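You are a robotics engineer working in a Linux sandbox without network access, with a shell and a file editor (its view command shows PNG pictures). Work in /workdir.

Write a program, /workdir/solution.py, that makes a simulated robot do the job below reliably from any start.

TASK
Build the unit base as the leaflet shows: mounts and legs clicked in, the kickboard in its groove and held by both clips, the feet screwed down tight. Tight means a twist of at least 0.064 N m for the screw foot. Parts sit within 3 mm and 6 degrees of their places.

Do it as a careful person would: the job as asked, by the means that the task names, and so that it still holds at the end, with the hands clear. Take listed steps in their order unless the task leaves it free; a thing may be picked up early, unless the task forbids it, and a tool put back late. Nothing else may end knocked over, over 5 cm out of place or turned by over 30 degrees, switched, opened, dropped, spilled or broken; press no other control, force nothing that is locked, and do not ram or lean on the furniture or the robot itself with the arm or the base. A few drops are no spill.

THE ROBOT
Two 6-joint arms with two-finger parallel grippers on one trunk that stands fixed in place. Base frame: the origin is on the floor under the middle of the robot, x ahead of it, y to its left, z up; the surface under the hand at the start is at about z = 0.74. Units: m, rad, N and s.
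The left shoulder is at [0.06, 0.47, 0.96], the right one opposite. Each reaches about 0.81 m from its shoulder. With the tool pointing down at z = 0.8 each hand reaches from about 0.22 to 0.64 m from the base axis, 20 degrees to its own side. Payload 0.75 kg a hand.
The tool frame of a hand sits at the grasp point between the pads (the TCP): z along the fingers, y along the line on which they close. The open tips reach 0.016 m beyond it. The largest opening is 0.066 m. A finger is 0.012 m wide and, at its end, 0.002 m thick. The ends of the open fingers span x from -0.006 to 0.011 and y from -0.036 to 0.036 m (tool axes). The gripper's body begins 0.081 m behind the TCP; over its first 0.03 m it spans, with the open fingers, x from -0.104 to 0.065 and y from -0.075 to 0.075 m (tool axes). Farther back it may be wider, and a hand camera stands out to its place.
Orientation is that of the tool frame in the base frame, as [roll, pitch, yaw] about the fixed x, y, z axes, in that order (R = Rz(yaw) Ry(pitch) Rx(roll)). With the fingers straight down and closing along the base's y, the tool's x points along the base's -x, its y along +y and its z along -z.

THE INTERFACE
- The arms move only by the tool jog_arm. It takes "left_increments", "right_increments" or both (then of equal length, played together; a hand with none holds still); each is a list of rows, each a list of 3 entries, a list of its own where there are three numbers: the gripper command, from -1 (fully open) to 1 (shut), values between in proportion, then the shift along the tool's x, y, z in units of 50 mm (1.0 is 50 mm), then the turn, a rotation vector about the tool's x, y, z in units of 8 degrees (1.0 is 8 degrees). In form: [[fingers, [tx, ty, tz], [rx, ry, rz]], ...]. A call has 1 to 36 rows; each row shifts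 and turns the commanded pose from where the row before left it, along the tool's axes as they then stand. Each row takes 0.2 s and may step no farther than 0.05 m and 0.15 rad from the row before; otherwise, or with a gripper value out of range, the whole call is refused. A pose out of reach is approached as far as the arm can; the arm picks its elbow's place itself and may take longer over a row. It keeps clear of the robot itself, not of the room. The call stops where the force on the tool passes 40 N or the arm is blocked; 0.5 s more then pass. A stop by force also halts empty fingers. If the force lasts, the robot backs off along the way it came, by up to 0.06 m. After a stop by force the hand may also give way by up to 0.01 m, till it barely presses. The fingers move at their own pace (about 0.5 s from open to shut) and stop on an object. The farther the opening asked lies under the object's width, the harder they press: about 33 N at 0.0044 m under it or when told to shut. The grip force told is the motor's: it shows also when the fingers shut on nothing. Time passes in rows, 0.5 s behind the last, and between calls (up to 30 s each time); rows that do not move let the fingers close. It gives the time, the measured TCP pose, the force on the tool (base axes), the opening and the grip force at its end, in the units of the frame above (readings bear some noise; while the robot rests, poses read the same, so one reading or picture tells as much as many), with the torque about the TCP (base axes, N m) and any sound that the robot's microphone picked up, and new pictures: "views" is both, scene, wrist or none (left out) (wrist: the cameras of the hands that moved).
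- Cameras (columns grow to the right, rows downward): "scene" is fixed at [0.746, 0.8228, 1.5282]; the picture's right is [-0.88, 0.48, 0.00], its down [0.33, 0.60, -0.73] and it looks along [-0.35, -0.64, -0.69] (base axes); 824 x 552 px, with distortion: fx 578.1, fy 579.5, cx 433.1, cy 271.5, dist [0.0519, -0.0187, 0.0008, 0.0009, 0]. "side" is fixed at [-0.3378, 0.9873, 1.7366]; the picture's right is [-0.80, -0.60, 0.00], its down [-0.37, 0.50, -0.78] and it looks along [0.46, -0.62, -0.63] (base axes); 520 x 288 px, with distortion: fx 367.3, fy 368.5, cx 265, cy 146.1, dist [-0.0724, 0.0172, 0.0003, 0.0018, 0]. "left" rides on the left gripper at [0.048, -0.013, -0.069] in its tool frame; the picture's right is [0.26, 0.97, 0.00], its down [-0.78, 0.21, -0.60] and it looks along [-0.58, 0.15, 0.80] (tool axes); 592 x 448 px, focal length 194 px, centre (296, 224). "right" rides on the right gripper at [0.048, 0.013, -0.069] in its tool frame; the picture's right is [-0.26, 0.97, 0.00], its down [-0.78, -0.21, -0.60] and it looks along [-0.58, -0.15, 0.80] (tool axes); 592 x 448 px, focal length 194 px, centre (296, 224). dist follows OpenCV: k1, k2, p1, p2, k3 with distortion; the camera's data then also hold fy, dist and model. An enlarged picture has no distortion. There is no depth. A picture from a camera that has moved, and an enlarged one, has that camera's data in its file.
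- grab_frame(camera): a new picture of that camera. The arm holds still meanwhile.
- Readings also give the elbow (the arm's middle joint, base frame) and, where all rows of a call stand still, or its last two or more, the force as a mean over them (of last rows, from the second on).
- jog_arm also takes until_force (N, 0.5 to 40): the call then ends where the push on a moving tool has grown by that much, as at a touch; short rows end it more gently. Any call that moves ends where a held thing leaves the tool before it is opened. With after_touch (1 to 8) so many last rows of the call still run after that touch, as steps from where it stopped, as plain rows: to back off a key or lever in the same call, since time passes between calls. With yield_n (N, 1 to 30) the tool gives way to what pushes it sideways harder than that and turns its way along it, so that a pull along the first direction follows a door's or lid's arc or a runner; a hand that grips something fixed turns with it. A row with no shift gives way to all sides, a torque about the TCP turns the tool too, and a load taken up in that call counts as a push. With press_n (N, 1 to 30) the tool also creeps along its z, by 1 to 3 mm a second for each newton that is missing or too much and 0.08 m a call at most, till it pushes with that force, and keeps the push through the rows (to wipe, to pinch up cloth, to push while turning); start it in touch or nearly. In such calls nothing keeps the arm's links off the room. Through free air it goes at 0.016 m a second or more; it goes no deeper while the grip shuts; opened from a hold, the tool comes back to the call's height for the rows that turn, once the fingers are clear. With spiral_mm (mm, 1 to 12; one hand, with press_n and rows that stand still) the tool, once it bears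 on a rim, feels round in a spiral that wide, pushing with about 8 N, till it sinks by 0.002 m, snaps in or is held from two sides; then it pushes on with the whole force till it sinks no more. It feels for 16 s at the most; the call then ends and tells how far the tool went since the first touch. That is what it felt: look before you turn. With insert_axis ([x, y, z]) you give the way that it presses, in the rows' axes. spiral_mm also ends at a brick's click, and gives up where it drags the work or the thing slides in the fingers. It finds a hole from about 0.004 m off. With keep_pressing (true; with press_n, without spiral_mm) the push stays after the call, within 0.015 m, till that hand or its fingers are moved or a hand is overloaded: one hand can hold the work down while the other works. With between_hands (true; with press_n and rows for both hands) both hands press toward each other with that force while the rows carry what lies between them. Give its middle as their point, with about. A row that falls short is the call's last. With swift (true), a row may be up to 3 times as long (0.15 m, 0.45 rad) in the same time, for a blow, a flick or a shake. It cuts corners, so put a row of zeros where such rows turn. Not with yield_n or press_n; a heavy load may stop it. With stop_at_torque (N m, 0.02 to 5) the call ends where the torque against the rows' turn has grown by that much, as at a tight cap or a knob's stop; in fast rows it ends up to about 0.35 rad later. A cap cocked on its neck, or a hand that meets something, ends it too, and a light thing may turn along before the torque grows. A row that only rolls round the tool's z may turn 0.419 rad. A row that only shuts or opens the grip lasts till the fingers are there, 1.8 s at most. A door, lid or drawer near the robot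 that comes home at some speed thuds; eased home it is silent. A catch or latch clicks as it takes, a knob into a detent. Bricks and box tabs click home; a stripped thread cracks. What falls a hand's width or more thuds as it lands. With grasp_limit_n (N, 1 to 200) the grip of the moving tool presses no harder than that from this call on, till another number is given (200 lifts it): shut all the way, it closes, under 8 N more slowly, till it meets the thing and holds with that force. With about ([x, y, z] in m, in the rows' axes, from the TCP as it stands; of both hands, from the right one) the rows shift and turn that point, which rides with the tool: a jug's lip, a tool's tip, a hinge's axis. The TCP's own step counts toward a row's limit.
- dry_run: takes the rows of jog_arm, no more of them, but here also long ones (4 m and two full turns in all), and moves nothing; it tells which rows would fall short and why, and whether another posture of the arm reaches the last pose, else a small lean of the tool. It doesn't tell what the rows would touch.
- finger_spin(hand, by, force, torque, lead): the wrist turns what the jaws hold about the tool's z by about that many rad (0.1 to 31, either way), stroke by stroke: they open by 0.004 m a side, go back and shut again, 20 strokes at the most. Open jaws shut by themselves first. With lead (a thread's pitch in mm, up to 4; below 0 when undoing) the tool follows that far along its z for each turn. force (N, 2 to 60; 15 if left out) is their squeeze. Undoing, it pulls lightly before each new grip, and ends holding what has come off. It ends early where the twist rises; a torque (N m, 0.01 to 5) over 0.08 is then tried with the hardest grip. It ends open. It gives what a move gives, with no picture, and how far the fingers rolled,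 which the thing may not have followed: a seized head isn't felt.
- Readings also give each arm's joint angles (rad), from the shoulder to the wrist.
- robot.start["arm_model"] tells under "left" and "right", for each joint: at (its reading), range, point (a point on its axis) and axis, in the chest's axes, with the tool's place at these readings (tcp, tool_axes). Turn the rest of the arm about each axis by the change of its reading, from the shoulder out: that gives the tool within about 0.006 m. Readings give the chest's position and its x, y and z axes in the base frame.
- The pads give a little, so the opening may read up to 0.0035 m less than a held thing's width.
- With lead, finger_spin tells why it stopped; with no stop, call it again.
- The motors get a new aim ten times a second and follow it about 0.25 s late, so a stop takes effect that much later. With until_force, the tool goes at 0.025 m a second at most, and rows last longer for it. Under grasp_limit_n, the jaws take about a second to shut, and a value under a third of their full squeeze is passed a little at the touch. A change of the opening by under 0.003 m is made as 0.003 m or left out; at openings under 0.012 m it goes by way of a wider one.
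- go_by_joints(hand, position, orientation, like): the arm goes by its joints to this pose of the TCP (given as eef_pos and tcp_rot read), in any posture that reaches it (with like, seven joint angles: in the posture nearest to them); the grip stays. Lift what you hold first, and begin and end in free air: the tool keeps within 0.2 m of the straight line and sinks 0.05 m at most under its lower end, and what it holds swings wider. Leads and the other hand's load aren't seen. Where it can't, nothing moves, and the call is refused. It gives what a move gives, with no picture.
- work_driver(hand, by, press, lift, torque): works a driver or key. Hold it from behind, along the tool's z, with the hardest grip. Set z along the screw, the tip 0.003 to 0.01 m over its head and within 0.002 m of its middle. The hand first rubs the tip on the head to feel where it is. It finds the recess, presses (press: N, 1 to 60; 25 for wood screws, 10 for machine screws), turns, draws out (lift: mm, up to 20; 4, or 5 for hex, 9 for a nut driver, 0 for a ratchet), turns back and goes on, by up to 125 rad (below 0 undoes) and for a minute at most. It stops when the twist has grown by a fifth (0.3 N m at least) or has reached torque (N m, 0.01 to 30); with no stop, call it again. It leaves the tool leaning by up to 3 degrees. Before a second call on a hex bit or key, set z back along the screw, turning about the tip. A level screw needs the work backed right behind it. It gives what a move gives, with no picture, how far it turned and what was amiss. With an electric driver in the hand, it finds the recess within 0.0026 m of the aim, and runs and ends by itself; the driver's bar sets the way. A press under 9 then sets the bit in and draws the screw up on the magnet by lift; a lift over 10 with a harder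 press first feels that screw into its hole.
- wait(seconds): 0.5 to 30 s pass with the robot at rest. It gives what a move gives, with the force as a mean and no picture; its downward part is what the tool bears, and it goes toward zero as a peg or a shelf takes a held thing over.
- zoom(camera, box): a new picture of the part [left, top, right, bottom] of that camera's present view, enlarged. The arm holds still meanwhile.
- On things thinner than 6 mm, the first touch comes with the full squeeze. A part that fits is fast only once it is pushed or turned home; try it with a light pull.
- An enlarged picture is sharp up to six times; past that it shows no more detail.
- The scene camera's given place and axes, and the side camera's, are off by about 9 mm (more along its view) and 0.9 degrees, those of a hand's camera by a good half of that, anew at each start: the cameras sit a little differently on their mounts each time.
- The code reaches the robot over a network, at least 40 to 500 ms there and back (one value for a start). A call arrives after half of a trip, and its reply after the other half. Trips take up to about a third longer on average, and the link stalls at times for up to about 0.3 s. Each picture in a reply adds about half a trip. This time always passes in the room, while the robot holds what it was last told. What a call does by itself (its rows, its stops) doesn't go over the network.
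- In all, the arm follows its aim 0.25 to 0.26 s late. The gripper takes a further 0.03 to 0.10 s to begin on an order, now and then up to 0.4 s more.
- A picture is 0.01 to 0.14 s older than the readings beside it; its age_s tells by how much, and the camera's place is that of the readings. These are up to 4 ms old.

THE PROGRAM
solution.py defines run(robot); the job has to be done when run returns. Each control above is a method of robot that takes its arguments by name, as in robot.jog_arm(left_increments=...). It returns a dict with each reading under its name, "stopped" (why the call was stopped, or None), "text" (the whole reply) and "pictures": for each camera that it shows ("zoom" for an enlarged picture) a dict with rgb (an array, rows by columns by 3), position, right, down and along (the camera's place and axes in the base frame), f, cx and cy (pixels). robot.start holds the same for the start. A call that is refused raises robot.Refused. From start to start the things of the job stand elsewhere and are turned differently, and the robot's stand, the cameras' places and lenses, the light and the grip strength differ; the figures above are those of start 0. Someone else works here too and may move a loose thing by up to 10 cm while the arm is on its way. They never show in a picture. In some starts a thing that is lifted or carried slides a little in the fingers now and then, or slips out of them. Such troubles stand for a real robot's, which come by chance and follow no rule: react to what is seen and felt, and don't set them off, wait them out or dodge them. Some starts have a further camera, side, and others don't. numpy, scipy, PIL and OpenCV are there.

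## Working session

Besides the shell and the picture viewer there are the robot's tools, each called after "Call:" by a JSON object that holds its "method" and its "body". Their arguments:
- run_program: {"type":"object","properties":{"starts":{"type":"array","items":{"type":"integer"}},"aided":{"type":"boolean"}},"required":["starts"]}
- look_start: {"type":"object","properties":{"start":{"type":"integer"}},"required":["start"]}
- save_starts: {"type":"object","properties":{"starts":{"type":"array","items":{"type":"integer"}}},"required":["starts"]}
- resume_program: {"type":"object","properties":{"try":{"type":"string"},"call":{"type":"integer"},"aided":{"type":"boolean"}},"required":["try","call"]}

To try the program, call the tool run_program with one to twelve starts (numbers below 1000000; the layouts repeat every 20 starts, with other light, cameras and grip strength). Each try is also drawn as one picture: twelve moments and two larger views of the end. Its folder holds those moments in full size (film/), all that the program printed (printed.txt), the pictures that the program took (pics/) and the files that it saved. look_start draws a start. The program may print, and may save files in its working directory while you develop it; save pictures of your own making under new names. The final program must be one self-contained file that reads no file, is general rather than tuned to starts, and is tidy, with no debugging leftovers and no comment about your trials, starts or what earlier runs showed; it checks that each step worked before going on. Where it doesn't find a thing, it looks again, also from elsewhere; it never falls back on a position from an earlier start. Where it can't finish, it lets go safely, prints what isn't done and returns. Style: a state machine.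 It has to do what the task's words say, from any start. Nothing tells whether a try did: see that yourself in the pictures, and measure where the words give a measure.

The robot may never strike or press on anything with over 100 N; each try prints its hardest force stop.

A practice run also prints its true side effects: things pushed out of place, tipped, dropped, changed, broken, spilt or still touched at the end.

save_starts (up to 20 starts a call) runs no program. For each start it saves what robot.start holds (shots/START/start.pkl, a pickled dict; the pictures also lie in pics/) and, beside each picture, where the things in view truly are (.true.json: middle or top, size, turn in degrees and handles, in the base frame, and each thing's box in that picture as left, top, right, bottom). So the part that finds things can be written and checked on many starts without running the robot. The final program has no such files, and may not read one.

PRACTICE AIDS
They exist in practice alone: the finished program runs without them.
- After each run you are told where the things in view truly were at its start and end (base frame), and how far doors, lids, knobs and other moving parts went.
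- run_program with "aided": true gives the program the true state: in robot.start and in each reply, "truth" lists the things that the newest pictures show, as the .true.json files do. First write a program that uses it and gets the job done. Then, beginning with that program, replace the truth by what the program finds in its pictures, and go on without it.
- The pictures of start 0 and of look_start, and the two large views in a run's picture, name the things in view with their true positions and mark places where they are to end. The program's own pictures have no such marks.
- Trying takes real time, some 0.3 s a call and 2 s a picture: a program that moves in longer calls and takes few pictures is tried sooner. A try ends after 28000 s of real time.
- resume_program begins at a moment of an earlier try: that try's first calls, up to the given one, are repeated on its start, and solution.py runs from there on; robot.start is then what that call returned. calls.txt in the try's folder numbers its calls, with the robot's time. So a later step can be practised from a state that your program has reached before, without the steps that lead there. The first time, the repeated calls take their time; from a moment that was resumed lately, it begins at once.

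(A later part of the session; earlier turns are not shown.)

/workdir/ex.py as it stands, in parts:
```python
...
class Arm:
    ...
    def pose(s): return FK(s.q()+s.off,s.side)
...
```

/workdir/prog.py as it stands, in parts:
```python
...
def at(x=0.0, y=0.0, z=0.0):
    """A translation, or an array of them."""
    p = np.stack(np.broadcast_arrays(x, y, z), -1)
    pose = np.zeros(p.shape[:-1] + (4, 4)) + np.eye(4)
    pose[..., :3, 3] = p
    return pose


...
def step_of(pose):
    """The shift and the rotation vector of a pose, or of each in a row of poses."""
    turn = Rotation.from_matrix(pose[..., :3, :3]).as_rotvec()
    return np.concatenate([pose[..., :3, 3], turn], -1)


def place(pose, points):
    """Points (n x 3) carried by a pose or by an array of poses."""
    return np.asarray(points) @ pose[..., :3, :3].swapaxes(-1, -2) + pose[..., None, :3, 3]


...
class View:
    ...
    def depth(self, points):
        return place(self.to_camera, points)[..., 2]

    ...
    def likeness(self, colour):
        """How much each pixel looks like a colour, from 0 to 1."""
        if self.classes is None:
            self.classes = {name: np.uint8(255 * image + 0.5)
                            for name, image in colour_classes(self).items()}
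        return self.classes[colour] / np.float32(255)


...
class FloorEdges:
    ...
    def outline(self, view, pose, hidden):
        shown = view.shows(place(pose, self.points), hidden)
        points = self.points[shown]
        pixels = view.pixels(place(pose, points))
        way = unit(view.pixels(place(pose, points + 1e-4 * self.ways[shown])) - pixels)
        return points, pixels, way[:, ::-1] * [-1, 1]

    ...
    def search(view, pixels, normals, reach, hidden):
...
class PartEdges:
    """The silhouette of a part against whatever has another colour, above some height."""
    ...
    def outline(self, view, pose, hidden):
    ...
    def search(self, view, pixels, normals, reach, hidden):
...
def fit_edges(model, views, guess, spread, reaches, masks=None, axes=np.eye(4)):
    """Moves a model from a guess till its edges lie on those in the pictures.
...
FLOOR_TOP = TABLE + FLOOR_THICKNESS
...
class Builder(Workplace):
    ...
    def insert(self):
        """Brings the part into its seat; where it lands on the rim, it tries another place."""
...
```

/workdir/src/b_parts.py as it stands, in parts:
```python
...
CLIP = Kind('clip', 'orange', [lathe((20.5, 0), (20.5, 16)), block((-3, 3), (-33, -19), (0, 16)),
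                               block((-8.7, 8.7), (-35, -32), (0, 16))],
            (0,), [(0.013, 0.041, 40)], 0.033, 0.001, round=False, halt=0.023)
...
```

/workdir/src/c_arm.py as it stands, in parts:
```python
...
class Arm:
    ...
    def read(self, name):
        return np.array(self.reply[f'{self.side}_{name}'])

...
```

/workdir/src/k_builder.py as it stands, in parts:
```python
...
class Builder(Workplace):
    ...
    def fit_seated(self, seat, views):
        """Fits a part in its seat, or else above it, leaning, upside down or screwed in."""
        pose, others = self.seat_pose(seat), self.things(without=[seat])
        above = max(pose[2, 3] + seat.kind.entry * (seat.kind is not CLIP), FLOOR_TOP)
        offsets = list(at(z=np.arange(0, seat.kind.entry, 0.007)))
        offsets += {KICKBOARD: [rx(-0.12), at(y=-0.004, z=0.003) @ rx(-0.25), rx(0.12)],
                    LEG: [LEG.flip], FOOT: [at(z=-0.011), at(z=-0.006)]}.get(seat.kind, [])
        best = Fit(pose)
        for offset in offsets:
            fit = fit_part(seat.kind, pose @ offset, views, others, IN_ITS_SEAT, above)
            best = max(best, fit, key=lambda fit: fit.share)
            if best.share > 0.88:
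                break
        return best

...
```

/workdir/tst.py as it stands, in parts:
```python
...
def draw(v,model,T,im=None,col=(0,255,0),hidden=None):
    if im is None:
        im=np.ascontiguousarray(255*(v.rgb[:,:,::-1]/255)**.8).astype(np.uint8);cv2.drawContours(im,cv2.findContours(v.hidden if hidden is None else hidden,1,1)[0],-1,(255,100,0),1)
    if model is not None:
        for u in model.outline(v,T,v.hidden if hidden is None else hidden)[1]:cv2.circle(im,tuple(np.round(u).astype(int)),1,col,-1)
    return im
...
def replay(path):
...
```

```bash
cd /workdir && ls runs | tail -20 && cat dev/wrap.py && cat tst.py | head -60 && cat dev/lg.sh dev/sum.sh
```

```text
043_start147
044_start147
045_start400
045_start412
045_start413
045_start414
045_start418
045_start433
046_start403
046_start405
046_start408
046_start410
046_start417
046_start438
047_start401
047_start402
047_start406
047_start407
047_start415
047_start419
"""Development wrapper: logs, debug pictures, state pickles for resuming."""
import sys,os,json,pickle,time,io,traceback
os.environ['OMP_NUM_THREADS']='1'
sys.path.insert(0,'/workdir')
import importlib.util
import prog
from prog import *
np.set_printoptions(precision=2,suppress=True,linewidth=200)
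LOG=None
def log(*a):
    print(*a,file=LOG,flush=True)
class Proxy:
    def __init__(s,r,n=0): s.r=r;s.n=n;s.start=r.start;s.Refused=r.Refused;s.t=r.start.get('time_s',0)
    def __getattr__(s,k):
        if k.startswith('__'): raise AttributeError(k)
        f=getattr(s.r,k)
        def g(**kw):
            try: out=f(**kw)
            except s.Refused as e:
                s.n+=1;log('   REFUSED',k,str(e)[:200]);raise
            s.n+=1;s.t=out.get('time_s',s.t)
            ex=[l for l in out['text'].splitlines() if l.startswith('heard')]
            if ex or out.get('stopped'): log('   *',s.n,ex,out.get('stopped'))
            return out
        return g
class P(pickle.Pickler):
    def persistent_id(s,o): return 'robot' if isinstance(o,Proxy) else o.name if isinstance(o,Kind) else None
def dump(b,state,px):
    fv=b.first_views;b.first_views=fv[:1]
    for v in fv[:1]+[a.sight for a in b.arms if a.sight]: v.classes=None
    f=io.BytesIO();P(f).dump((b,state.__name__));b.first_views=fv
    import zlib
    open(f'st_{px.n:04d}.pz','wb').write(zlib.compress(f.getvalue(),1))
def load(path,px):
    import zlib
    class U(pickle.Unpickler):
        def persistent_load(s,o): return px if o=='robot' else [k for k in KINDS if k.name==o][0]
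    b,name=U(io.BytesIO(zlib.decompress(open(path,'rb').read()))).load()
    for t in b.seats+b.parts+([b.move.part] if b.move else []): t.kind=[k for k in KINDS if k.name==t.kind.name][0]
    for a in b.arms:
        if not hasattr(a,'pose'): a.pose=a._read_pose()
    if b.move and not hasattr(b.move,'landings'): b.move.landings=[]
    if b.move and not hasattr(b.move,'drift'): b.move.drift=0.0
    if b.move and b.move.origin is None: b.move.origin=b.move.part.pose@inv(b.move.held)
    for k,v in dict(setbacks=0,nipping=False,hindered=False,drag=None,steps=0).items(): b.__dict__.setdefault(k,v)
    if b.move: b.move.__dict__.setdefault('opening',b.move.width+JAW_ROOM)
    if not hasattr(b,'pending'): b.pending=[b.seat] if b.seat else []
    for t in b.seats: t.__dict__.setdefault('tries',0)
    return b,name
def picture(views,model,pose,masks,guess,name):
    ims=[]
    for v,m in zip(views,masks or [v.hidden for v in views]):
        im=np.ascontiguousarray(255*(v.rgb[:,:,::-1]/255)**.7).astype(np.uint8);cv2.drawContours(im,cv2.findContours(m,1,1)[0],-1,(255,100,0),1)
        for T,c in((guess,(0,0,255)),(pose,(0,255,0))):
            for u in model.outline(v,T,m)[1]:cv2.circle(im,tuple(np.round(u).astype(int)),1,c,-1)
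        ims.append(cv2.resize(im,(592,448),interpolation=cv2.INTER_AREA))
    cv2.imwrite(name,np.hstack(ims),[1,80])
def instrument(px,cur):
    fe=prog.fit_edges;k=[0]
    def fit_edges(model,views,guess,spread,reaches,masks=None,axes=np.eye(4)):
        f=fe(model,views,guess,spread,reaches,masks,axes)
        if cur[0] not in('survey','calibrate','make_ready') and not(cur[0]=='find_floor' and reaches[0]>30):
            k[0]+=1;n=getattr(getattr(model,'kind',None),'name','floor');name=f'f{px.n:04d}_{k[0]%100:02d}_{cur[0]}_{n}.jpg'
            pv=at(*model.pivot);d=step_of(inv(guess@pv)@f.pose@pv)
            log('   fit',name[:-4],f.matched,'%.2f'%f.share,'d',(d[:3]*1e3).round(1),np.degrees(d[3:]).round(1))
            picture(views,model,f.pose,masks,guess,name)
            vs=[dict(rgb=cv2.imencode('.png',v.rgb.astype(np.uint8))[1],q=v.q,width=v.width,f=v.f,centre=v.centre,size=v.size,load=v.load,arm={k:getattr(v.arm,k) for k in('side','offsets','stand','eye','wood','white','shoulder')}) for v in views]
            pickle.dump((n,vs,guess,spread,reaches,masks and [np.packbits(m>0) for m in masks],axes,(getattr(model,'above',0),n!='floor' and model.kind.pieces)),open(name[:-4]+'.pk','wb'))
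        return f
    prog.fit_edges=fit_edges
    def wrap(name,text):
        f=getattr(Arm,name)
        def g(s,*a,**kw):
            n=px.n;r=f(s,*a,**kw);log('   '+name,text(s,r,*a,**kw),'calls',px.n-n);return r
        setattr(Arm,name,g)
    wrap('reach',lambda s,r,tool,a,b:f'{s.miss(tool)*1e3}')
    wrap('settle',lambda s,r,tool,point,tol:f'{s.miss(tool,point)*1e3} trim {s.trim*1e3}')
    wrap('push',lambda s,r,f:f'{np.array(f)} p {spot(s.tool(),PAD)*1e3} F {s.read("ft_force")}')
    wrap('set_jaws',lambda s,r,o,limit=200:f'{o:.4f} -> {s.read("width")} {s.read("finger_force")}')
    sk=Builder.stroke
    def stroke(arm,left,twists):
        n=len(twists);r=sk(arm,left,twists);log('   stroke',round(left*1e3,1),r,round(np.median(twists),2),np.round(twists[max(n,len(twists)-8):],2));return r
    Builder.stroke=staticmethod(stroke)
    h=Builder.height;lastn=[0]
    def height(s):
        r=h(s);m=s.move
        if lastn[0]==px.n: return r
        lastn[0]=px.n;log('   height %.1f'%(r*1e3),'xy',(spot(inv(m.seat.local if m.seat else m.goal)@inv(s.floor)@m.arm.tool()@m.held)[:2]*1e3).round(1),'F',m.arm.read('ft_force'));return r
    Builder.height=height
def run(robot):
    global LOG
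    LOG=open('log.txt','w');cur=['']
    cfg=json.load(open('/workdir/dev/cfg.json'))
    if robot.start.get('time_s',0)>0:
        px=Proxy(robot,cfg['call']);b,name=load(f"/workdir/runs/{cfg['try']}/st_{cfg['call']:04d}.pz",px);state=getattr(b,cfg.get('state') or name);b.troubles=0
    else:
        px=Proxy(robot);b=Builder(px);state=b.make_ready
    instrument(px,cur);prog.print=lambda *a:log('!!' if not str(a[0]).startswith(' ') else '',*a,*([traceback.format_exc()] if sys.exc_info()[0] not in (None,Trouble) else []))
    if cfg.get('exp'):
        import dev.exp;cur[0]='exp';return getattr(dev.exp,cfg['exp'])(b,px,log)
    t0=time.time();c0=time.process_time();last=-1;n=0;mem={}
    while state:
        cur[0]=state.__name__;m=b.move;info=''
        if m and cur[0] in('examine','pick','carry'):
            lean=lambda T:np.degrees(np.arccos(np.clip(-T[2,2],-1,1)))
            info='%s %s at %s tilt %d lean %d/%d w %.3f -> %s'%(m.arm.side,m.part.kind.name,(spot(m.part.pose)*1e3).round(0),np.degrees(tilt_of(m.part.pose)),lean(m.part.pose@inv(m.held)),lean(m.goal@inv(m.held)),m.width,('seat' if m.seat else 'station tilt %d'%np.degrees(tilt_of(m.goal)))+str((spot(m.goal)*1e3).round(0)))
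        log(f'[{px.n} t{px.t:.0f} r{time.time()-t0:.0f} c{time.process_time()-c0:.0f}]',cur[0],info)
        if px.n!=last and b.table is not None and cur[0] in('choose','pick','carry','insert','slot_in','recover'): dump(b,state,px);last=px.n
        if cfg.get('until') and eval(cfg['until'],dict(b=b,px=px,name=cur[0],n=n,done=sum(s.done for s in b.seats))): break
        code=cfg.get('inject',{}).get(os.getcwd().split('start')[-1])
        if code:
            env=dict(globals(),b=b,name=cur[0],mem=mem,state=state,m=m);exec(code,env)
            if env['state'] is not state: log('INJECTED');state=env['state'];continue
        try: state=b.step(state)
        except Exception:
            log(traceback.format_exc());print(traceback.format_exc()[-600:]);break
        if cur[0]=='survey':
            for p in b.parts: log('   part',p.kind.name,(spot(p.pose,p.kind.middle)*1e3).round(0),int(np.degrees(tilt_of(p.pose))))
            log('   missing',[k.name for k in b.missing()])
        if cur[0] in('find_floor','calibrate') and b.floor is not None: log('   floor',(spot(b.floor)*1e3).round(1),np.degrees(yaw_of(b.floor)).round(1))
        n+=1
    s=f'done {sum(s.done for s in b.seats)}/15 troubles {b.troubles} calls {px.n} t {px.t:.0f} real {time.time()-t0:.0f} cpu {time.process_time()-c0:.0f}'
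    log(s);print(s)
from prog import *
import pickle,time,lay
np.set_printoptions(precision=2,suppress=True,linewidth=170)
class R:pass
def start(s):
    r=R();r.start=pickle.load(open(f'/workdir/shots/{s}/start.pkl','rb'));return r
def draw(v,model,T,im=None,col=(0,255,0),hidden=None):
    if im is None:
        im=np.ascontiguousarray(255*(v.rgb[:,:,::-1]/255)**.8).astype(np.uint8);cv2.drawContours(im,cv2.findContours(v.hidden if hidden is None else hidden,1,1)[0],-1,(255,100,0),1)
    if model is not None:
        for u in model.outline(v,T,v.hidden if hidden is None else hidden)[1]:cv2.circle(im,tuple(np.round(u).astype(int)),1,col,-1)
    return im
def survey(n):
    import glob
    p=sorted(glob.glob(f'/workdir/runs/*_start{n}/survey.pkl'))[-1][:-11];s=int(p.split('start')[-1]);d=pickle.load(open(p+'/survey.pkl','rb'))
    b=Builder(start(s%20));b.floor=d['floor'];arms={a.side:a for a in b.arms}
    for n,a in arms.items():a.__dict__.update(d['arms'][n])
    vs=[]
    for e in d['views']:
        v=View.__new__(View);v.__dict__.update(e);v.rgb=e['rgb'].astype(np.uint8);v.arm=arms[e['side']];v.size=np.array(v.rgb.shape[1::-1]);v.update();vs.append(v)
    return b,vs,s
KN={'leg mount':MOUNT,'unit leg':LEG,'kickboard':KICKBOARD,'kickboard clip':CLIP,'screw foot':FOOT}
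ALL=[0,101,102,106,109,110,111,112,113,114,118,119]
def true_parts(s,floor=None):
    T=lay.truth(s%20);f=[t for t in T if t['name']=='unit floor'][0];out=[]
    F=at(*f['centre'][:2],FLOOR_TOP)@rz(np.radians(f['yaw']));C=np.eye(4) if floor is None else floor@inv(F)
    for t in T:
        k=KN.get(t['name'])
        if k is None: continue
        P=at(*t['centre'])@rz(np.radians(t['yaw']))
        if k is LEG and t['tilt']>45:P=P@ry(-np.pi/2)
        if k is CLIP:P=P@at(y=0.0073)
        if k is KICKBOARD:P=P@at(y=-0.004)
        out.append((k,C@P@at(*-k.middle),t['tilt']))
    return out
def replay(path):
    n,vs,guess,spread,reaches,masks,axes,above=pickle.load(open(path,'rb'));views=[]
    for e in vs:
        a=Arm.__new__(Arm);a.__dict__.update(e['arm']);v=View.__new__(View);v.__dict__.update(e);v.arm=a;v.rgb=cv2.imdecode(e['rgb'],1);v.update();views.append(v)
    masks=masks and [np.unpackbits(m)[:v.size.prod()].reshape(v.size[::-1]) for m,v in zip(masks,views)]
    above,pieces=above if isinstance(above,tuple) else (above,None)
    k=n!='floor' and [k for k in KINDS if k.name==n][0]
    model=FLOOR_EDGES if n=='floor' else PartEdges(replace(k,pieces=pieces) if pieces and k is not KICKBOARD else k,above)
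    return model,views,guess,spread,reaches,masks,axes
#!/bin/bash
# compact log: lg.sh RUN [from-call] [to-call]
f=$(ls -d /workdir/runs/$1*|head -1)/log.txt
awk -v a=${2:-0} -v b=${3:-99999} '/^\[/{n=substr($1,2)+0} n>=a&&n<=b' $f | grep -v "^   part\|set_jaws\|\] choose\|push \[0. 0. 0.\]" | sed 's/trim \[.*\] calls/calls/; s/  */ /g; s/\[ /[/g' | cut -c1-150
#!/bin/bash
# summary of a batch: troubles, landings per run
for d in /workdir/runs/$1*; do echo "== $(basename $d) $(tail -1 $d/log.txt | cut -c1-90)"; awk '/^\[/{n=substr($1,2)+0} /^!!|Traceback|Error|REFUSED|missing \[./{print "  ",n,$0}' $d/log.txt | sed 's/  */ /g' | cut -c1-140; done
```

```bash
cd /workdir && bash dev/sum.sh 047_start407 && grep -n "check_clip\|not in its seat" runs/047_start407/log.txt | head -20
```

```text
== 047_start407 done 15/15 troubles 2 calls 1749 t 3492 real 3754 cpu 151
 98 missing []
 963 !! check: the clip is not in its seat
 979 !! examine: the clip is not where it was
 993 missing ['clip']
 1008 missing ['clip']
621:   fit f0969_76_check_clip 0 0.00 d [-0. -0.  0.] [-0. -0.  0.]
622:   fit f0969_77_check_clip 0 0.00 d [-0.  0.  0.] [-0. -0.  0.]
623:   fit f0969_78_check_clip 79 0.75 d [ 12.9  -9.7 -11.1] [-0.1  7.5 -6.9]
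624:   fit f0969_79_check_clip 57 0.75 d [ 3.7 -3.  -5.8] [-7.2 -1.4 -4.4]
625:   fit f0969_80_check_clip 65 0.88 d [-3.1  1.3 -5.1] [-11.   -1.2  10.3]
626:!! check: the clip is not in its seat
667:   fit f1078_91_check_clip 25 1.00 d [-0.2 -0.3  0. ] [-0.  -0.1  0.8]
669:   fit f1086_93_check_clip 59 1.00 d [-0.3 -0.4 -0.2] [-0.1 -0.1  0.2]
704:   fit f1136_10_check_clip 23 1.00 d [-0.1 -0.6  0. ] [ 0.2  0.  -0.4]
706:   fit f1143_12_check_clip 69 1.00 d [ 0.4 -0.1 -0.9] [-0.3  0.1  0. ]
```

```bash
cd /workdir && export OMP_NUM_THREADS=1 && cat > dev/c407.py <<'EOF'
import sys; sys.path.insert(0,'/workdir')
from tst import *
model,views,guess,spread,reaches,masks,axes=replay('/workdir/runs/047_start407/f0969_76_check_clip.pk')
v=views[0];h=masks[0]
print(reaches,len(views),v.f,v.grain)
pts,px,nm=model.outline(v,guess,h);print(len(pts))
scale=1000*v.depth(place(guess,pts))/v.f
sh,found,count=model.search(v,px,nm,max(2.0,round(reaches[0]/np.median(scale))),h);print(found.sum(),count,np.median(scale))
lk=model.likeness[v]
im=draw(v,model,guess,hidden=h)
cv2.imwrite('v/a.png',np.hstack([im,cv2.cvtColor(np.uint8(255*lk),cv2.COLOR_GRAY2BGR)]))
EOF
python3 dev/c407.py
```

```text
(7, 4, 2.5, 1.5) 1 958.7 0.6954254
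91
91 91.0 0.1341285032906821
```

View /workdir/v/a.png

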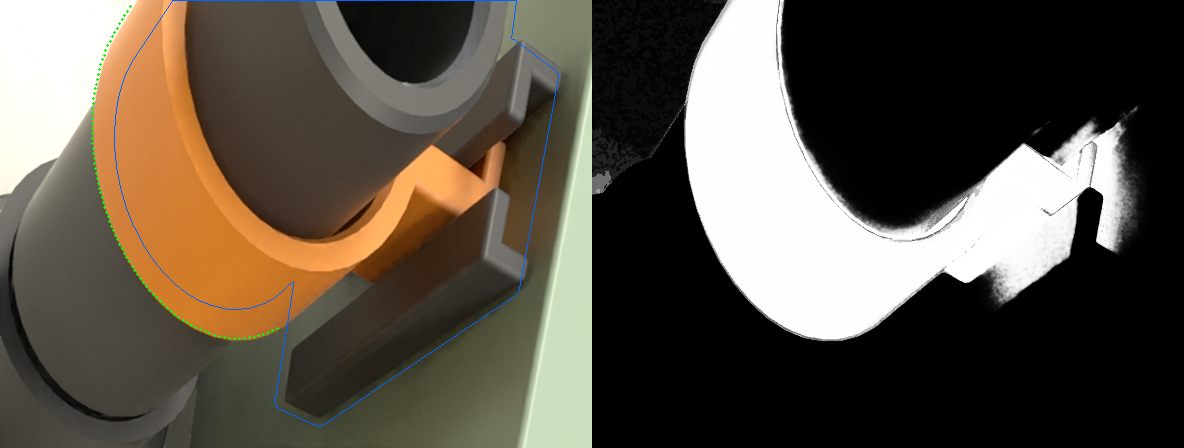

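```bash
cd /workdir && export OMP_NUM_THREADS=1 && cat > dev/c407.py <<'EOF'
import sys; sys.path.insert(0,'/workdir')
from tst import *
model,views,guess,spread,reaches,masks,axes=replay('/workdir/runs/047_start407/f0969_76_check_clip.pk')
v=views[0];h=masks[0]
for k in range(1,5):
    f=fit_edges(model,views,guess,spread,reaches[:k],masks,axes)
    pv=at(*model.pivot);d=step_of(inv(guess@pv)@f.pose@pv)
    pts,px,nm=model.outline(v,f.pose,h)
    print(k,f.matched,f.expected,d[:3]*1e3,np.degrees(d[3:]),len(pts),model.above, place(f.pose,pts)[:,2].min() if len(pts) else None)
pts,px,nm=model.outline(v,guess,h);print(place(guess,pts)[:,2].round(4))
sh,found,count=model.search(v,px,nm,52,h);print(sh)
EOF
python3 dev/c407.py; grep -n "def fit_part" -A28 src/f_find.py
```

```text
1 91 91.0 [ 0.12 -0.38 -0.41] [-0.18  0.13 -0.63] 6 0.814549415749062 0.8150406688536158
2 0 6.0 [-0. -0.  0.] [-0. -0.  0.] 91 0.814549415749062 0.8145495192634482
3 0 6.0 [-0. -0.  0.] [-0. -0.  0.] 91 0.814549415749062 0.8145495192634482
4 0 6.0 [-0. -0.  0.] [-0. -0.  0.] 91 0.814549415749062 0.8145495192634482
[0.81 0.81 0.81 0.81 0.81 0.81 0.81 0.81 0.81 0.81 0.81 0.81 0.81 0.81 0.81 0.81 0.81 0.81 0.81 0.81 0.81 0.81 0.81 0.81 0.81 0.81 0.81 0.81 0.81 0.81 0.81 0.81 0.81
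 0.81 0.81 0.81 0.81 0.81 0.81 0.81 0.81 0.81 0.81 0.81 0.81 0.81 0.81 0.81 0.81 0.81 0.81 0.81 0.81 0.81 0.81 0.81 0.81 0.81 0.81 0.81 0.81 0.81 0.81 0.81 0.81 0.81
 0.81 0.81 0.81 0.81 0.81 0.81 0.81 0.81 0.81 0.81 0.81 0.81 0.81 0.81 0.81 0.81 0.81 0.81 0.81 0.81 0.82 0.82 0.82 0.82 0.82]
[ 2.01  1.9   2.    2.09  1.96  1.86  2.34  1.84  1.71  2.    1.86  1.49  1.75  1.96  1.33  1.43  1.6   1.48  1.24  1.15  1.11  1.04  1.18  1.02  0.85  0.76  1.1   0.92
  0.59  0.4   0.64  0.95  0.46  0.17  0.19  0.35  0.61  0.38  0.04  0.15  0.08  0.12  0.18 -0.03 -0.08 -0.02 -0.13 -0.09 -0.03 -0.17 -0.28 -0.44 -0.48 -0.28 -0.18 -0.37
 -0.7  -1.   -0.68 -0.45 -0.41 -0.88 -1.25 -1.08 -0.82 -0.76 -0.97 -1.42 -1.35  0.01 -1.76 -1.87 -2.13 -2.03 -2.11 -2.16 -2.2  -2.06 -2.16 -2.55 -2.77 -2.55 -2.29 -2.62
 -3.05 -3.06 -3.15 -3.   -3.06 -2.95 -3.04]
135:def fit_part(kind, guess, views, others, spread, above=0.0, axes=np.eye(4)):
136-    return fit_edges(PartEdges(kind, above), views, guess, spread, (7, 4, 2.5, 1.5),
137-                     masks_for(kind, guess, views, others), axes)
138-
139-
140-def fit_resting(kind, guess, views, others, support, spread=AT_REST):
141-    """Fits a part that rests on something; the fit is void where it would float or be sunk."""
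142-    under = support[footprint(place(guess, kind.corners))]
143-    fit = fit_part(kind, guess, views, others, spread, np.median(under) - 0.002)
144-    lowest = place(fit.pose, kind.corners)[:, 2].min()
145-    highest = under.max() + (0.011 if kind is MOUNT else 0.0065)
146-    solid = FLOOR_TOP if kind is FOOT and under.min() > FLOOR_TOP - 0.0005 else TABLE
147-    return fit if solid - 0.006 < lowest < highest else Fit(guess)
148-
149-
150-def merit(kind, fit):
151-    """Ranks fits. A foot's stem is seldom seen, so a foot is rather taken to stand on it."""
152-    return fit.worth * (1.3 if kind is FOOT and tilt_of(fit.pose) < 1.2 else 1.0)
153-
154-
155-def turn_rails(pose, views):
156-    """The kickboard's pose, turned so that its rails lie on the side where dark is seen."""
157-    def darkness(pose):
158-        faces = place(pose, block((-108, -92, 92, 108), [15], (52, 64, 76)))
159-        return np.median([0] + [sample(view.likeness('black'), view.pixels(faces)[None]).mean()
160-                                for view in views if view.shows(faces, view.hidden).mean() > 0.4
161-                                and spot(inv(pose) @ view.camera)[1] > 0.04])
162-    return max(pose, pose @ rz(np.pi), key=darkness)
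163-
```

```bash
cd /workdir && export OMP_NUM_THREADS=1 && cat > dev/c407.py <<'EOF'
import sys,glob,os; sys.path.insert(0,'/workdir')
from tst import *
fs=sorted(glob.glob('/workdir/runs/04[0-7]*/f*_check_clip.pk'))
print(len(fs))
seen=set();rows=[]
for p in fs:
    key=(os.path.dirname(p),os.path.basename(p)[:5])
    if key in seen: continue
    seen.add(key)
    try: model,views,guess,spread,reaches,masks,axes=replay(p)
    except Exception as e: continue
    out=[]
    for above in (model.above,FLOOR_TOP):
        m=PartEdges(model.kind,above)
        f=fit_edges(m,views,guess,spread,reaches,masks,axes)
        d=step_of(inv(guess)@f.pose);out+= [f.matched,f.share,d[2]*1e3,np.degrees(d[5])]
    rows.append(out)
    if abs(out[1]-out[5])>0.1 or abs(out[2]-out[6])>0.5 or abs(out[3]-out[7])>1.5 or out[5]<0.85: print(p[14:],len(views),np.array(out))
rows=np.array(rows);print(len(rows));print(rows.mean(0));print(rows.std(0))
EOF
timeout 550 python3 dev/c407.py
```

```text
59
040_start231/f1044_26_check_clip.pk 1 [21.    1.   -4.13 -1.2  78.    1.   -0.34 -1.18]
045_start433/f1015_12_check_clip.pk 1 [ 35.     0.92  -1.09   2.56 116.     0.97   0.03  -0.11]
046_start405/f0977_72_check_clip.pk 1 [58.    1.    0.2  -0.91 58.    1.    0.16 -3.8 ]
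047_start402/f1090_85_check_clip.pk 1 [16.    1.   -0.12  0.29 61.    1.    0.68 -0.1 ]
047_start406/f0903_41_check_clip.pk 1 [101.     0.98  -0.33   0.98 102.     0.98  -0.06  -0.74]
047_start407/f0969_76_check_clip.pk 1 [ 0.    0.    0.    0.   93.    1.   -0.41 -0.11]
047_start407/f1078_91_check_clip.pk 1 [25.    1.    0.05  0.79 82.    1.   -0.09 -0.85]
55
[56.53  0.98 -0.13 -0.07 99.31  1.   -0.07 -0.28]
[34.62  0.13  0.61  1.04 34.04  0.01  0.27  0.95]
```

```bash
cd /workdir && python3 - <<'EOF'
p='src/k_builder.py';s=open(p).read()
old="        above = max(pose[2, 3] + seat.kind.entry * (seat.kind is not CLIP), FLOOR_TOP)\n"
new="        above = FLOOR_TOP if seat.kind is CLIP else max(pose[2, 3] + seat.kind.entry, FLOOR_TOP)\n"
assert old in s;open(p,'w').write(s.replace(old,new))
EOF
cat src/a_head.py src/b_parts.py src/c_arm.py
```

```text
"""Builds the unit base: mounts, legs, kickboard, clips and feet, in the leaflet's order.

The program is a state machine (class Builder). It calibrates both arms on the floor board,
finds the parts with the hand cameras, and brings each part to its seat, by way of the board
where one grasp cannot do it. Poses are 4 x 4 matrices in the base frame; units are m, rad, N.
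"""
import copy
import itertools
from dataclasses import dataclass, field, replace

import cv2
import numpy as np
from numpy.linalg import inv, norm
from scipy import ndimage
from scipy.linalg import block_diag
from scipy.optimize import least_squares
from scipy.spatial import ConvexHull
from scipy.spatial.transform import Rotation


class Trouble(Exception):
    """A step did not work out; the robot has to let go and look again."""


# ---------------------------------------------------------------------------------- geometry

X, Y, Z = np.eye(3)


def at(x=0.0, y=0.0, z=0.0):
    """A translation, or an array of them."""
    p = np.stack(np.broadcast_arrays(x, y, z), -1)
    pose = np.zeros(p.shape[:-1] + (4, 4)) + np.eye(4)
    pose[..., :3, 3] = p
    return pose


def about(axis, angle):
    """A turn about a coordinate axis, or an array of them."""
    pose = np.zeros(np.shape(angle) + (4, 4)) + np.eye(4)
    i, j = (axis + 1) % 3, (axis + 2) % 3
    pose[..., i, i] = pose[..., j, j] = np.cos(angle)
    pose[..., j, i] = np.sin(angle)
    pose[..., i, j] = -np.sin(angle)
    return pose


def rx(angle):
    return about(0, angle)


def ry(angle):
    return about(1, angle)


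def rz(angle):
    return about(2, angle)


def pose_of(step):
    """The pose for a shift and a rotation vector."""
    pose = at(*step[:3])
    pose[:3, :3] = Rotation.from_rotvec(step[3:6]).as_matrix()
    return pose


def step_of(pose):
    """The shift and the rotation vector of a pose, or of each in a row of poses."""
    turn = Rotation.from_matrix(pose[..., :3, :3]).as_rotvec()
    return np.concatenate([pose[..., :3, 3], turn], -1)


def place(pose, points):
    """Points (n x 3) carried by a pose or by an array of poses."""
    return np.asarray(points) @ pose[..., :3, :3].swapaxes(-1, -2) + pose[..., None, :3, 3]


def spot(pose, point=(0.0, 0.0, 0.0)):
    """One point carried by a pose or by an array of poses."""
    return place(pose, [point])[..., 0, :]


def unit(v):
    return v / np.maximum(norm(v, axis=-1, keepdims=True), 1e-12)


def yaw_of(pose):
    return np.arctan2(pose[1, 0], pose[0, 0])


def tilt_of(pose):
    return np.arccos(np.clip(pose[..., 2, 2], -1, 1))


def straight(start, end, stride):
    """Poses on the straight way between two poses, without the first."""
    step = step_of(inv(start) @ end)
    count = int(max(norm(step[:3]), 0.2 * norm(step[3:])) / stride) + 1
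    return np.array([start @ pose_of(step * k / count) for k in range(1, count + 1)])


def lattice(*axes):
    """All combinations of the values along each axis, one in each row."""
    return np.array(list(itertools.product(*axes)), float)


# ------------------------------------------------------------------------------------- parts

TABLE = 0.74
FLOOR_HALF = np.array([0.15, 0.14])
FLOOR_THICKNESS = 0.018
GROOVE = (-0.1208, -0.1033)
HOLES = lattice((-0.1, 0.1), (-0.068, 0.09))
HOLE_RADIUS = 0.0075
PAD = np.array([0.003, 0.0, 0.006])


def lathe(*rings):
    """Corners of a convex turned shape, from (radius, height) pairs in mm."""
    angle = np.arange(48) * np.pi / 24
    return np.concatenate([np.c_[r * np.cos(angle), r * np.sin(angle), np.full(48, z)]
                           for r, z in rings]) / 1000


def block(xs, ys, zs):
    """Corners of a box, from its limits in mm."""
    return lattice(xs, ys, zs) / 1000


@dataclass(eq=False)
class Kind:
    """A kind of part. Its frame lies at the end that goes down, with z along its axis."""
    name: str
    colour: str
    pieces: list        # convex pieces that make up its shape
    tilts: tuple        # the tilts (degrees) at which it can rest on a level top
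    holds: list         # height, width and steepest lean (degrees) of each place to grip it
    entry: float        # how far it goes down from the rim of its seat
    play: float         # how far off the middle of its seat it still goes in
    snaps: bool = False
    round: bool = True
    convex: bool = False
    halt: float = 0.0   # how far over its seat it stops, to be aimed anew
    bulk: float = 0.0   # the height about which it looks much the same end for end

    def __post_init__(self):
        self.corners = np.concatenate(self.pieces)
        self.hulls = [self.corners] if self.convex else self.pieces
        self.caught = self.halt + min(0.55 * (self.entry - self.halt), 0.006)
        self.middle = np.array([0.0, 0.0, self.corners[:, 2].max() / 2])
        self.flip = at(z=self.bulk) @ ry(np.pi) @ at(z=-self.bulk)

    def resting(self, tilt, yaw):
        """The pose in which it rests on the plane z = 0, with its middle over the origin."""
        pose = rz(yaw) @ rx(np.radians(tilt)) @ at(*-self.middle)
        return at(z=-place(pose, self.corners)[:, 2].min()) @ pose


RAILS = [block((x - 13, x + 13), (8, 16), (45, 82)) for x in (-100, 100)]
KICKBOARD_STAND = block((-65, 65), (-31, 31), (-5, 27))
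FLOOR_BLOCK = block((-150, 150), (-140, 140), (-18, 0))
FLOOR_STRIP = block((-150, 150), (-140, -120), (-18, 0))
ROBOT_STAND = block((-300, 175), (-900, 900), (740, 835))
HOLDER = block((-76, 76), (-76, 76), (0, 17))
MOUNT = Kind('mount', 'black', [lathe((7, 0), (7, 10)), lathe((28, 10.5), (28, 14), (27, 15)),
                                lathe((20.5, 15), (20.5, 35))],
             (0, 27, 109, 180), [(0.03, 0.041, 60)], 0.0105, 0.0005, snaps=True)
LEG = Kind('leg', 'black', [lathe((15, 0), (16, 1), (16, 20)), lathe((18, 20), (18, 52)),
                            lathe((16, 52), (16, 84), (15, 85))],
           (0, 90), [(0.069, 0.032, 90), (0.042, 0.036, 130)], 0.020, 0.001, snaps=True,
           bulk=0.0425)
KICKBOARD = Kind('kickboard', 'green',
                 [block((x, x + 30), (-8, 8), (0, 88)) for x in range(-150, 150, 30)],
                 (0, 90), [(0.068, 0.016, 40)], 0.005, 0.004, round=False, convex=True)
CLIP = Kind('clip', 'orange', [lathe((20.5, 0), (20.5, 16)), block((-3, 3), (-33, -19), (0, 16)),
                               block((-8.7, 8.7), (-35, -32), (0, 16))],
            (0,), [(0.013, 0.041, 40)], 0.033, 0.001, round=False, halt=0.023)
FOOT = Kind('foot', 'grey', [lathe((9, 0), (10.3, 2), (10.3, 20)),
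                             lathe((23.6, 20), (24.6, 21), (24.6, 35), (23.6, 36))],
            (0, 52, 90, 180), [(0.030, 0.0495, 130)], 0.0085, 0.001, bulk=0.028)
KINDS = (MOUNT, LEG, KICKBOARD, CLIP, FOOT)
FOOT_TIGHT = 0.0695
FOOT_PITCH = 0.004


@dataclass(eq=False)
class Part:
    """A loose part and where it was last seen."""
    kind: Kind
    pose: np.ndarray


@dataclass(eq=False)
class Seat:
    """A place for a part, in the frame of the floor board's upper face."""
    kind: Kind
    local: np.ndarray
    seen: np.ndarray = None  # where its part was last seen to sit
    filled: bool = False
    snapped: bool = False
    done: bool = False
    tries: int = 0           # how often its part was seen to be not quite home


def make_seats():
    """All seats, in the order of the leaflet's steps."""
    return ([Seat(MOUNT, at(x, y, -0.0105)) for x, y in HOLES]
            + [Seat(LEG, at(x, y, 0.0045)) for x, y in HOLES]
            + [Seat(KICKBOARD, at(0.0, np.mean(GROOVE), -0.005))]
            + [Seat(CLIP, at(x, y, 0.0565)) for x, y in HOLES if y < 0]
            + [Seat(FOOT, at(x, y, 0.081)) for x, y in HOLES])


def aim_clips(seats, kickboard):
    """Turns the clips' seats so that their tabs point at the rails of the seated kickboard."""
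    for seat in (seat for seat in seats if seat.kind is CLIP):
        hole = spot(seat.local)
        way = spot(kickboard, (hole[0], 0.0105, 0.06)) - hole
        seat.local = at(*hole) @ rz(np.arctan2(way[0], -way[1]))


def solids_of(kind, pose):
    """The convex solids that a part takes up."""
    return [place(pose, piece) for piece in kind.pieces + (RAILS if kind is KICKBOARD else [])]


# -------------------------------------------------------------------------------------- arms

UPPER_ARM, BEND = np.hypot(0.3, 0.05955), np.arctan2(0.05955, 0.3)
FOREARM, HAND = 0.3, 0.1997
FULL_OPENING, JAW_ROOM = 0.066, 0.014
JOINT_LOW = np.array([-2.0, -0.9, 0.50, -2.0, 0.28, -2.9])
JOINT_HIGH = np.array([2.0, 1.19, 2.75, 2.0, 2.08, 2.9])
STIFFNESS = np.array([100.0, 300.0, 300.0, 50.0, 100.0, 50.0])
RUN_UP = np.array([0.02, 0.035, 0.028, 0.02, 0.02, 0.02])


def camera_of(picture):
    """The pose of a picture's camera, as the joints' readings give it."""
    axes = np.transpose([picture[name] for name in ('right', 'down', 'along')])
    return pose_of(np.r_[picture['position'], Rotation.from_matrix(axes).as_rotvec()])


class Arm:
    """One soft arm. Its commands make up for sag, joint friction and the force it exerts."""

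    def __init__(self, robot, side):
        self.robot, self.side = robot, side
        self.sign = 1 if side == 'left' else -1
        self.shoulder = np.array([0.06, 0.47 * self.sign, 0.96])
        self.reply = robot.start
        self.pose = self._read_pose()
        self.offsets, self.stand = np.zeros(6), np.eye(4)
        self.eye = self.nominal_eye = inv(self.pose) @ camera_of(robot.start['pictures'][side])
        self.wood, self.white = np.zeros(3), 0.0
        self.sag = np.array([0.0, -0.015, -0.007, 0.0, 0.0, 0.0])
        self.slack = np.array([0.005, 0.012, 0.007, 0.003, 0.003, 0.004])
        self.bearing, self.trim = np.zeros(6), np.zeros(6)
        self.force = np.zeros(3)
        self.opening = FULL_OPENING
        self.load, self.sight = [], None
        self.sounds = []
        self.command, self.goal, self.anchored = self.pose, self.joints(), False

    # Kinematics

    def adopt(self, errors):
        """Takes on errors of the joint readings, of the camera's mount and of the arm's stand."""
        self.offsets, self.eye = errors[:6], self.nominal_eye @ pose_of(errors[6:12])
        self.stand = at(*self.shoulder) @ pose_of(errors[12:]) @ at(*-self.shoulder)

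    def elbow(self, q):
        return (at(*self.shoulder) @ rz(q[..., 0]) @ ry(q[..., 1] + BEND) @ at(z=UPPER_ARM)
                @ ry(q[..., 2] - BEND - np.pi / 2))

    def forward(self, q):
        return (self.elbow(q) @ at(FOREARM) @ rx(q[..., 3]) @ ry(q[..., 4]) @ rx(q[..., 5])
                @ at(HAND) @ ry(np.pi / 2))

    def jacobian(self, q):
        tool = self.forward(q)
        steps = [step_of(inv(tool) @ moved) for moved in self.forward(q + 1e-5 * np.eye(6))]
        return np.kron(np.eye(2), tool[:3, :3]) @ np.transpose(steps) / 1e-5

    def tool_at(self, q):
        """Where the tool truly is when the joints read q."""
        return self.stand @ self.forward(q + self.offsets)

    def joints_for(self, tool):
        """The joint readings that bring the tool to a pose, or to each of many."""
        tool = inv(self.stand) @ tool
        wrist = tool[..., :3, 3] - HAND * tool[..., :3, 2] - self.shoulder
        out, up = norm(wrist[..., :2], axis=-1), wrist[..., 2]
        span = np.hypot(out, up)
        cosine = (UPPER_ARM ** 2 + span ** 2 - FOREARM ** 2) / (2 * UPPER_ARM * span)
        raised = np.arctan2(out, up) - np.arccos(np.clip(cosine, -1, 1))
        pitch = np.arctan2(UPPER_ARM * np.cos(raised) - up, out - UPPER_ARM * np.sin(raised))
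        heading = np.arctan2(wrist[..., 1], wrist[..., 0])
        rest = ry(-pitch) @ rz(-heading) @ tool @ ry(-np.pi / 2)
        return np.stack([heading, raised - BEND, pitch + np.pi / 2 - raised + BEND,
                         np.arctan2(rest[..., 1, 0], -rest[..., 2, 0]),
                         np.arccos(np.clip(rest[..., 0, 0], -1, 1)),
                         np.arctan2(rest[..., 0, 1], rest[..., 0, 2])], -1) - self.offsets

    @staticmethod
    def strain(q):
        """A cost for postures near full stretch or a straight wrist; infinite out of range."""
        cost = (6 * np.maximum(0.9 - q[..., 2], 0) ** 2 + 6 * np.maximum(0.6 - q[..., 4], 0) ** 2
                + 0.1 * q[..., 3] ** 2 + 0.02 * q[..., 5] ** 2)
        return np.where(((q >= JOINT_LOW) & (q <= JOINT_HIGH)).all(-1), cost, np.inf)

    def facing(self, point, lean=0.0, sway=0.0, roll=0.0):
        """A tool pose at a point: fingers down, then leaning outward, sideways, and rolled."""
        heading = np.arctan2(*(point - self.shoulder)[1::-1])
        return at(*point) @ rz(heading) @ ry(np.pi - lean) @ rx(sway) @ rz(roll)

    # Readings

    def read(self, name):
        return np.array(self.reply[f'{self.side}_{name}'])

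    def _read_pose(self):
        turn = Rotation.from_euler('xyz', self.read('tcp_rot')).as_rotvec()
        return pose_of(np.r_[self.read('eef_pos'), turn])

    def joints(self):
        """The joint readings, refined by the finer reading of the tool's pose."""
        q = np.delete(self.read('joint angles'), 2)
        q[[0, 3, 5]] *= -self.sign
        tool = self.forward(q)
        miss = np.kron(np.eye(2), tool[:3, :3]) @ step_of(inv(tool) @ self.pose)
        weight = np.diag([1, 1, 1, 0.3, 0.3, 0.3])
        slope = weight @ self.jacobian(q)
        return q + np.linalg.solve(slope.T @ slope + 0.01 * np.eye(6), slope.T @ weight @ miss)

    def tool(self):
        return self.tool_at(self.joints())

    def holds(self, width):
        return abs(self.read('width') + 0.001 - width) < 0.0035

    def twist(self):
        """The torque against a roll of the tool, with that of the joint's own friction."""
        return -self.pose[:3, 2] @ self.read('wrist_torque')

    def has_heard(self, sound):
        return any(sound in line for line in self.sounds)

    # Commands

    def _take(self, reply):
        self.reply = reply
        self.pose = self._read_pose()
        self.sounds += [line for line in reply['text'].splitlines() if line.startswith('heard')]
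        if reply['stopped']:
            self.command, self.goal = self.pose, self.joints()
            self.force, self.trim, self.anchored = np.zeros(3), np.zeros(6), False
            raise Trouble(f'{self.side} arm: {reply["stopped"]}')

    def _play(self, commands, **options):
        """Sends joint commands, one row each, or more where the step is long."""
        grip, rows = 1 - 2 * self.opening / FULL_OPENING, []
        for target in self.forward(np.array(commands)):
            for pose in straight(self.command, target, 0.029):
                step = step_of(inv(self.command) @ pose)
                rows.append([grip, (step[:3] / 0.05).tolist(), (np.degrees(step[3:]) / 8).tolist()])
                self.command = pose
        for first in range(0, len(rows), 36):
            self._take(self.robot.jog_arm(**{f'{self.side}_increments': rows[first:first + 36]},
                                          **options))

    def _torque(self, q, force):
        slope = self.jacobian(q + self.offsets)
        lever = self.tool_at(q)[:3, :3] @ PAD
        return slope.T @ np.r_[force, np.cross(lever, force)]

    def _aim(self, q):
        """The command under which the joints come to rest at q."""
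        give = self._torque(q, self.force) / STIFFNESS if self.force.any() else 0.0
        stretch = max(1.0, (norm((spot(self.forward(q)) - self.shoulder)[:2]) / 0.4) ** 2)
        sag = self.sag * [1, stretch, 1, 1, 1, 1]
        return q + sag + self.trim + self.slack * self.bearing + give

    def anchor(self):
        """Makes the commanded pose known again; the hand has to be in free air."""
        if not self.anchored:
            self.goal, self.bearing = self.joints(), np.zeros(6)
            self.command = self.forward(self._aim(self.goal))
            turn = Rotation.from_matrix(self.command[:3, :3]).as_euler('xyz')
            try:
                self._take(self.robot.go_by_joints(
                    hand=self.side, position=spot(self.command).tolist(), orientation=turn.tolist(),
                    like=self.read('joint angles').tolist()))
                self.anchored = True
            except self.robot.Refused:
                self.command = self.pose

    def follow(self, path):
        """Moves along joint positions, taking up the slack of each joint that turns back."""
        commands = []
        for q in path:
            before = self.bearing
            self.bearing = np.clip(before + (q - self.goal) / 0.001, -1, 1)
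            if abs(self.bearing - before).max() > 0.9:
                commands.append(self._aim(self.goal) - 0.15 * self.slack * self.bearing)
            commands.append(self._aim(q))
            self.goal = q
        self._play(commands)

    def within_range(self, path):
        if ((path < JOINT_LOW - 0.13) | (path > JOINT_HIGH + 0.1)).any():
            raise Trouble(f'{self.side} arm: out of reach')
        return path

    def miss(self, tool, point=PAD):
        """How far a point that rides with the tool is from where a tool pose would put it."""
        return spot(tool, point) - spot(self.tool(), point)

    def slide(self, tool, stride=0.005):
        """Moves the tool straight to a pose."""
        way = straight(self.tool_at(self.goal), tool, stride)
        self.follow(self.within_range(self.joints_for(way)))

    def reach(self, tool, least, most):
        """Slides to a pose and corrects a lag within limits; tells how far off the tool stays."""
        self.slide(tool)
        for _ in range(2):
            if not least < norm(self.miss(tool)) < most:
                break
            lag = self.goal - self.joints()
            self.bearing = np.clip(self.bearing + np.clip(lag / 0.003, -1, 1), -1, 1)
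            self.trim = self.trim + 0.6 * lag
            self.rest()
        return norm(self.miss(tool))

    def settle(self, tool, point, tolerance):
        """Comes down to a pose with a run-up in each joint, till a point is right.

        The first go ends a little higher, for the sag at this place is not known yet.
        """
        self.goal, below = self.within_range(self.joints_for(at(z=[0, -0.008]) @ tool))
        self.bearing = np.where(below >= self.goal, 1.0, -1.0)
        run_up = self.bearing * RUN_UP + below - self.goal

        def come_down():
            self._play([self._aim(self.goal) - k * run_up for k in (1.2, 1, 0.5, 0.25, 0.1, 0)])

        if not self.trim.any():
            goal, self.goal = self.goal, 2 * self.goal - below
            come_down()
            self.goal, self.trim = goal, np.clip(0.9 * (self.goal - self.joints()), -0.02, 0.02)
        for gain in (0.7, 0.6, 0.5, 0.4, 0.0):
            come_down()
            miss = norm(self.miss(tool, point) * [1, 1, 0.3])
            if not tolerance < miss < 0.02:
                break
            self.trim = self.trim + gain * (self.goal - self.joints())
        if miss > 0.004:
            self.anchored = False
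            raise Trouble(f'{self.side} arm: does not come to its aim')

    def push(self, force):
        """Exerts a force from where the tool now is; a force of zero lets it relax."""
        self.goal, self.force = self.joints(), np.array(force, float)
        self.bearing = np.tanh(self._torque(self.goal, self.force) / STIFFNESS / 0.002)
        self._play([self._aim(self.goal)] * 3)

    def rest(self):
        self._play([self._aim(self.goal)])

    def set_jaws(self, opening, limit=200):
        self.opening = opening
        self._play([self._aim(self.goal)], grasp_limit_n=limit)
        self.rest()

    def let_go(self):
        """Unloads the arm, so that it does not spring away, and opens the jaws."""
        self.push(np.zeros(3))
        self.set_jaws(min(self.read('width') + JAW_ROOM + 0.004, FULL_OPENING))

    def roll(self, angle):
        """Turns the last joint alone, to an angle."""
        self.follow(np.linspace(self.goal, np.r_[self.goal[:5], angle], 40)[1:]
                    if abs(angle - self.goal[5]) > 0.5 else [np.r_[self.goal[:5], angle]])

    def measure_play(self):
        """Swings all joints a little to find their sag and the slack that friction leaves."""
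        way, lags = np.array([1, 1, -1, 1, 1, 1]), []
        for start, end in ((0, 0.04), (0.04, 0)) * 3:
            commands = [self.goal + self.sag + k * way for k in np.linspace(start, end, 6)[1:]]
            self._play(commands)
            lags.append(commands[-1] - self.joints())
        forth, back = np.mean(lags[2::2], 0), np.mean(lags[1::2], 0)
        self.slack = np.clip((forth - back) / 2 * way, 0.002, 0.02)
        self.sag, self.bearing = (forth + back) / 2, -way
```

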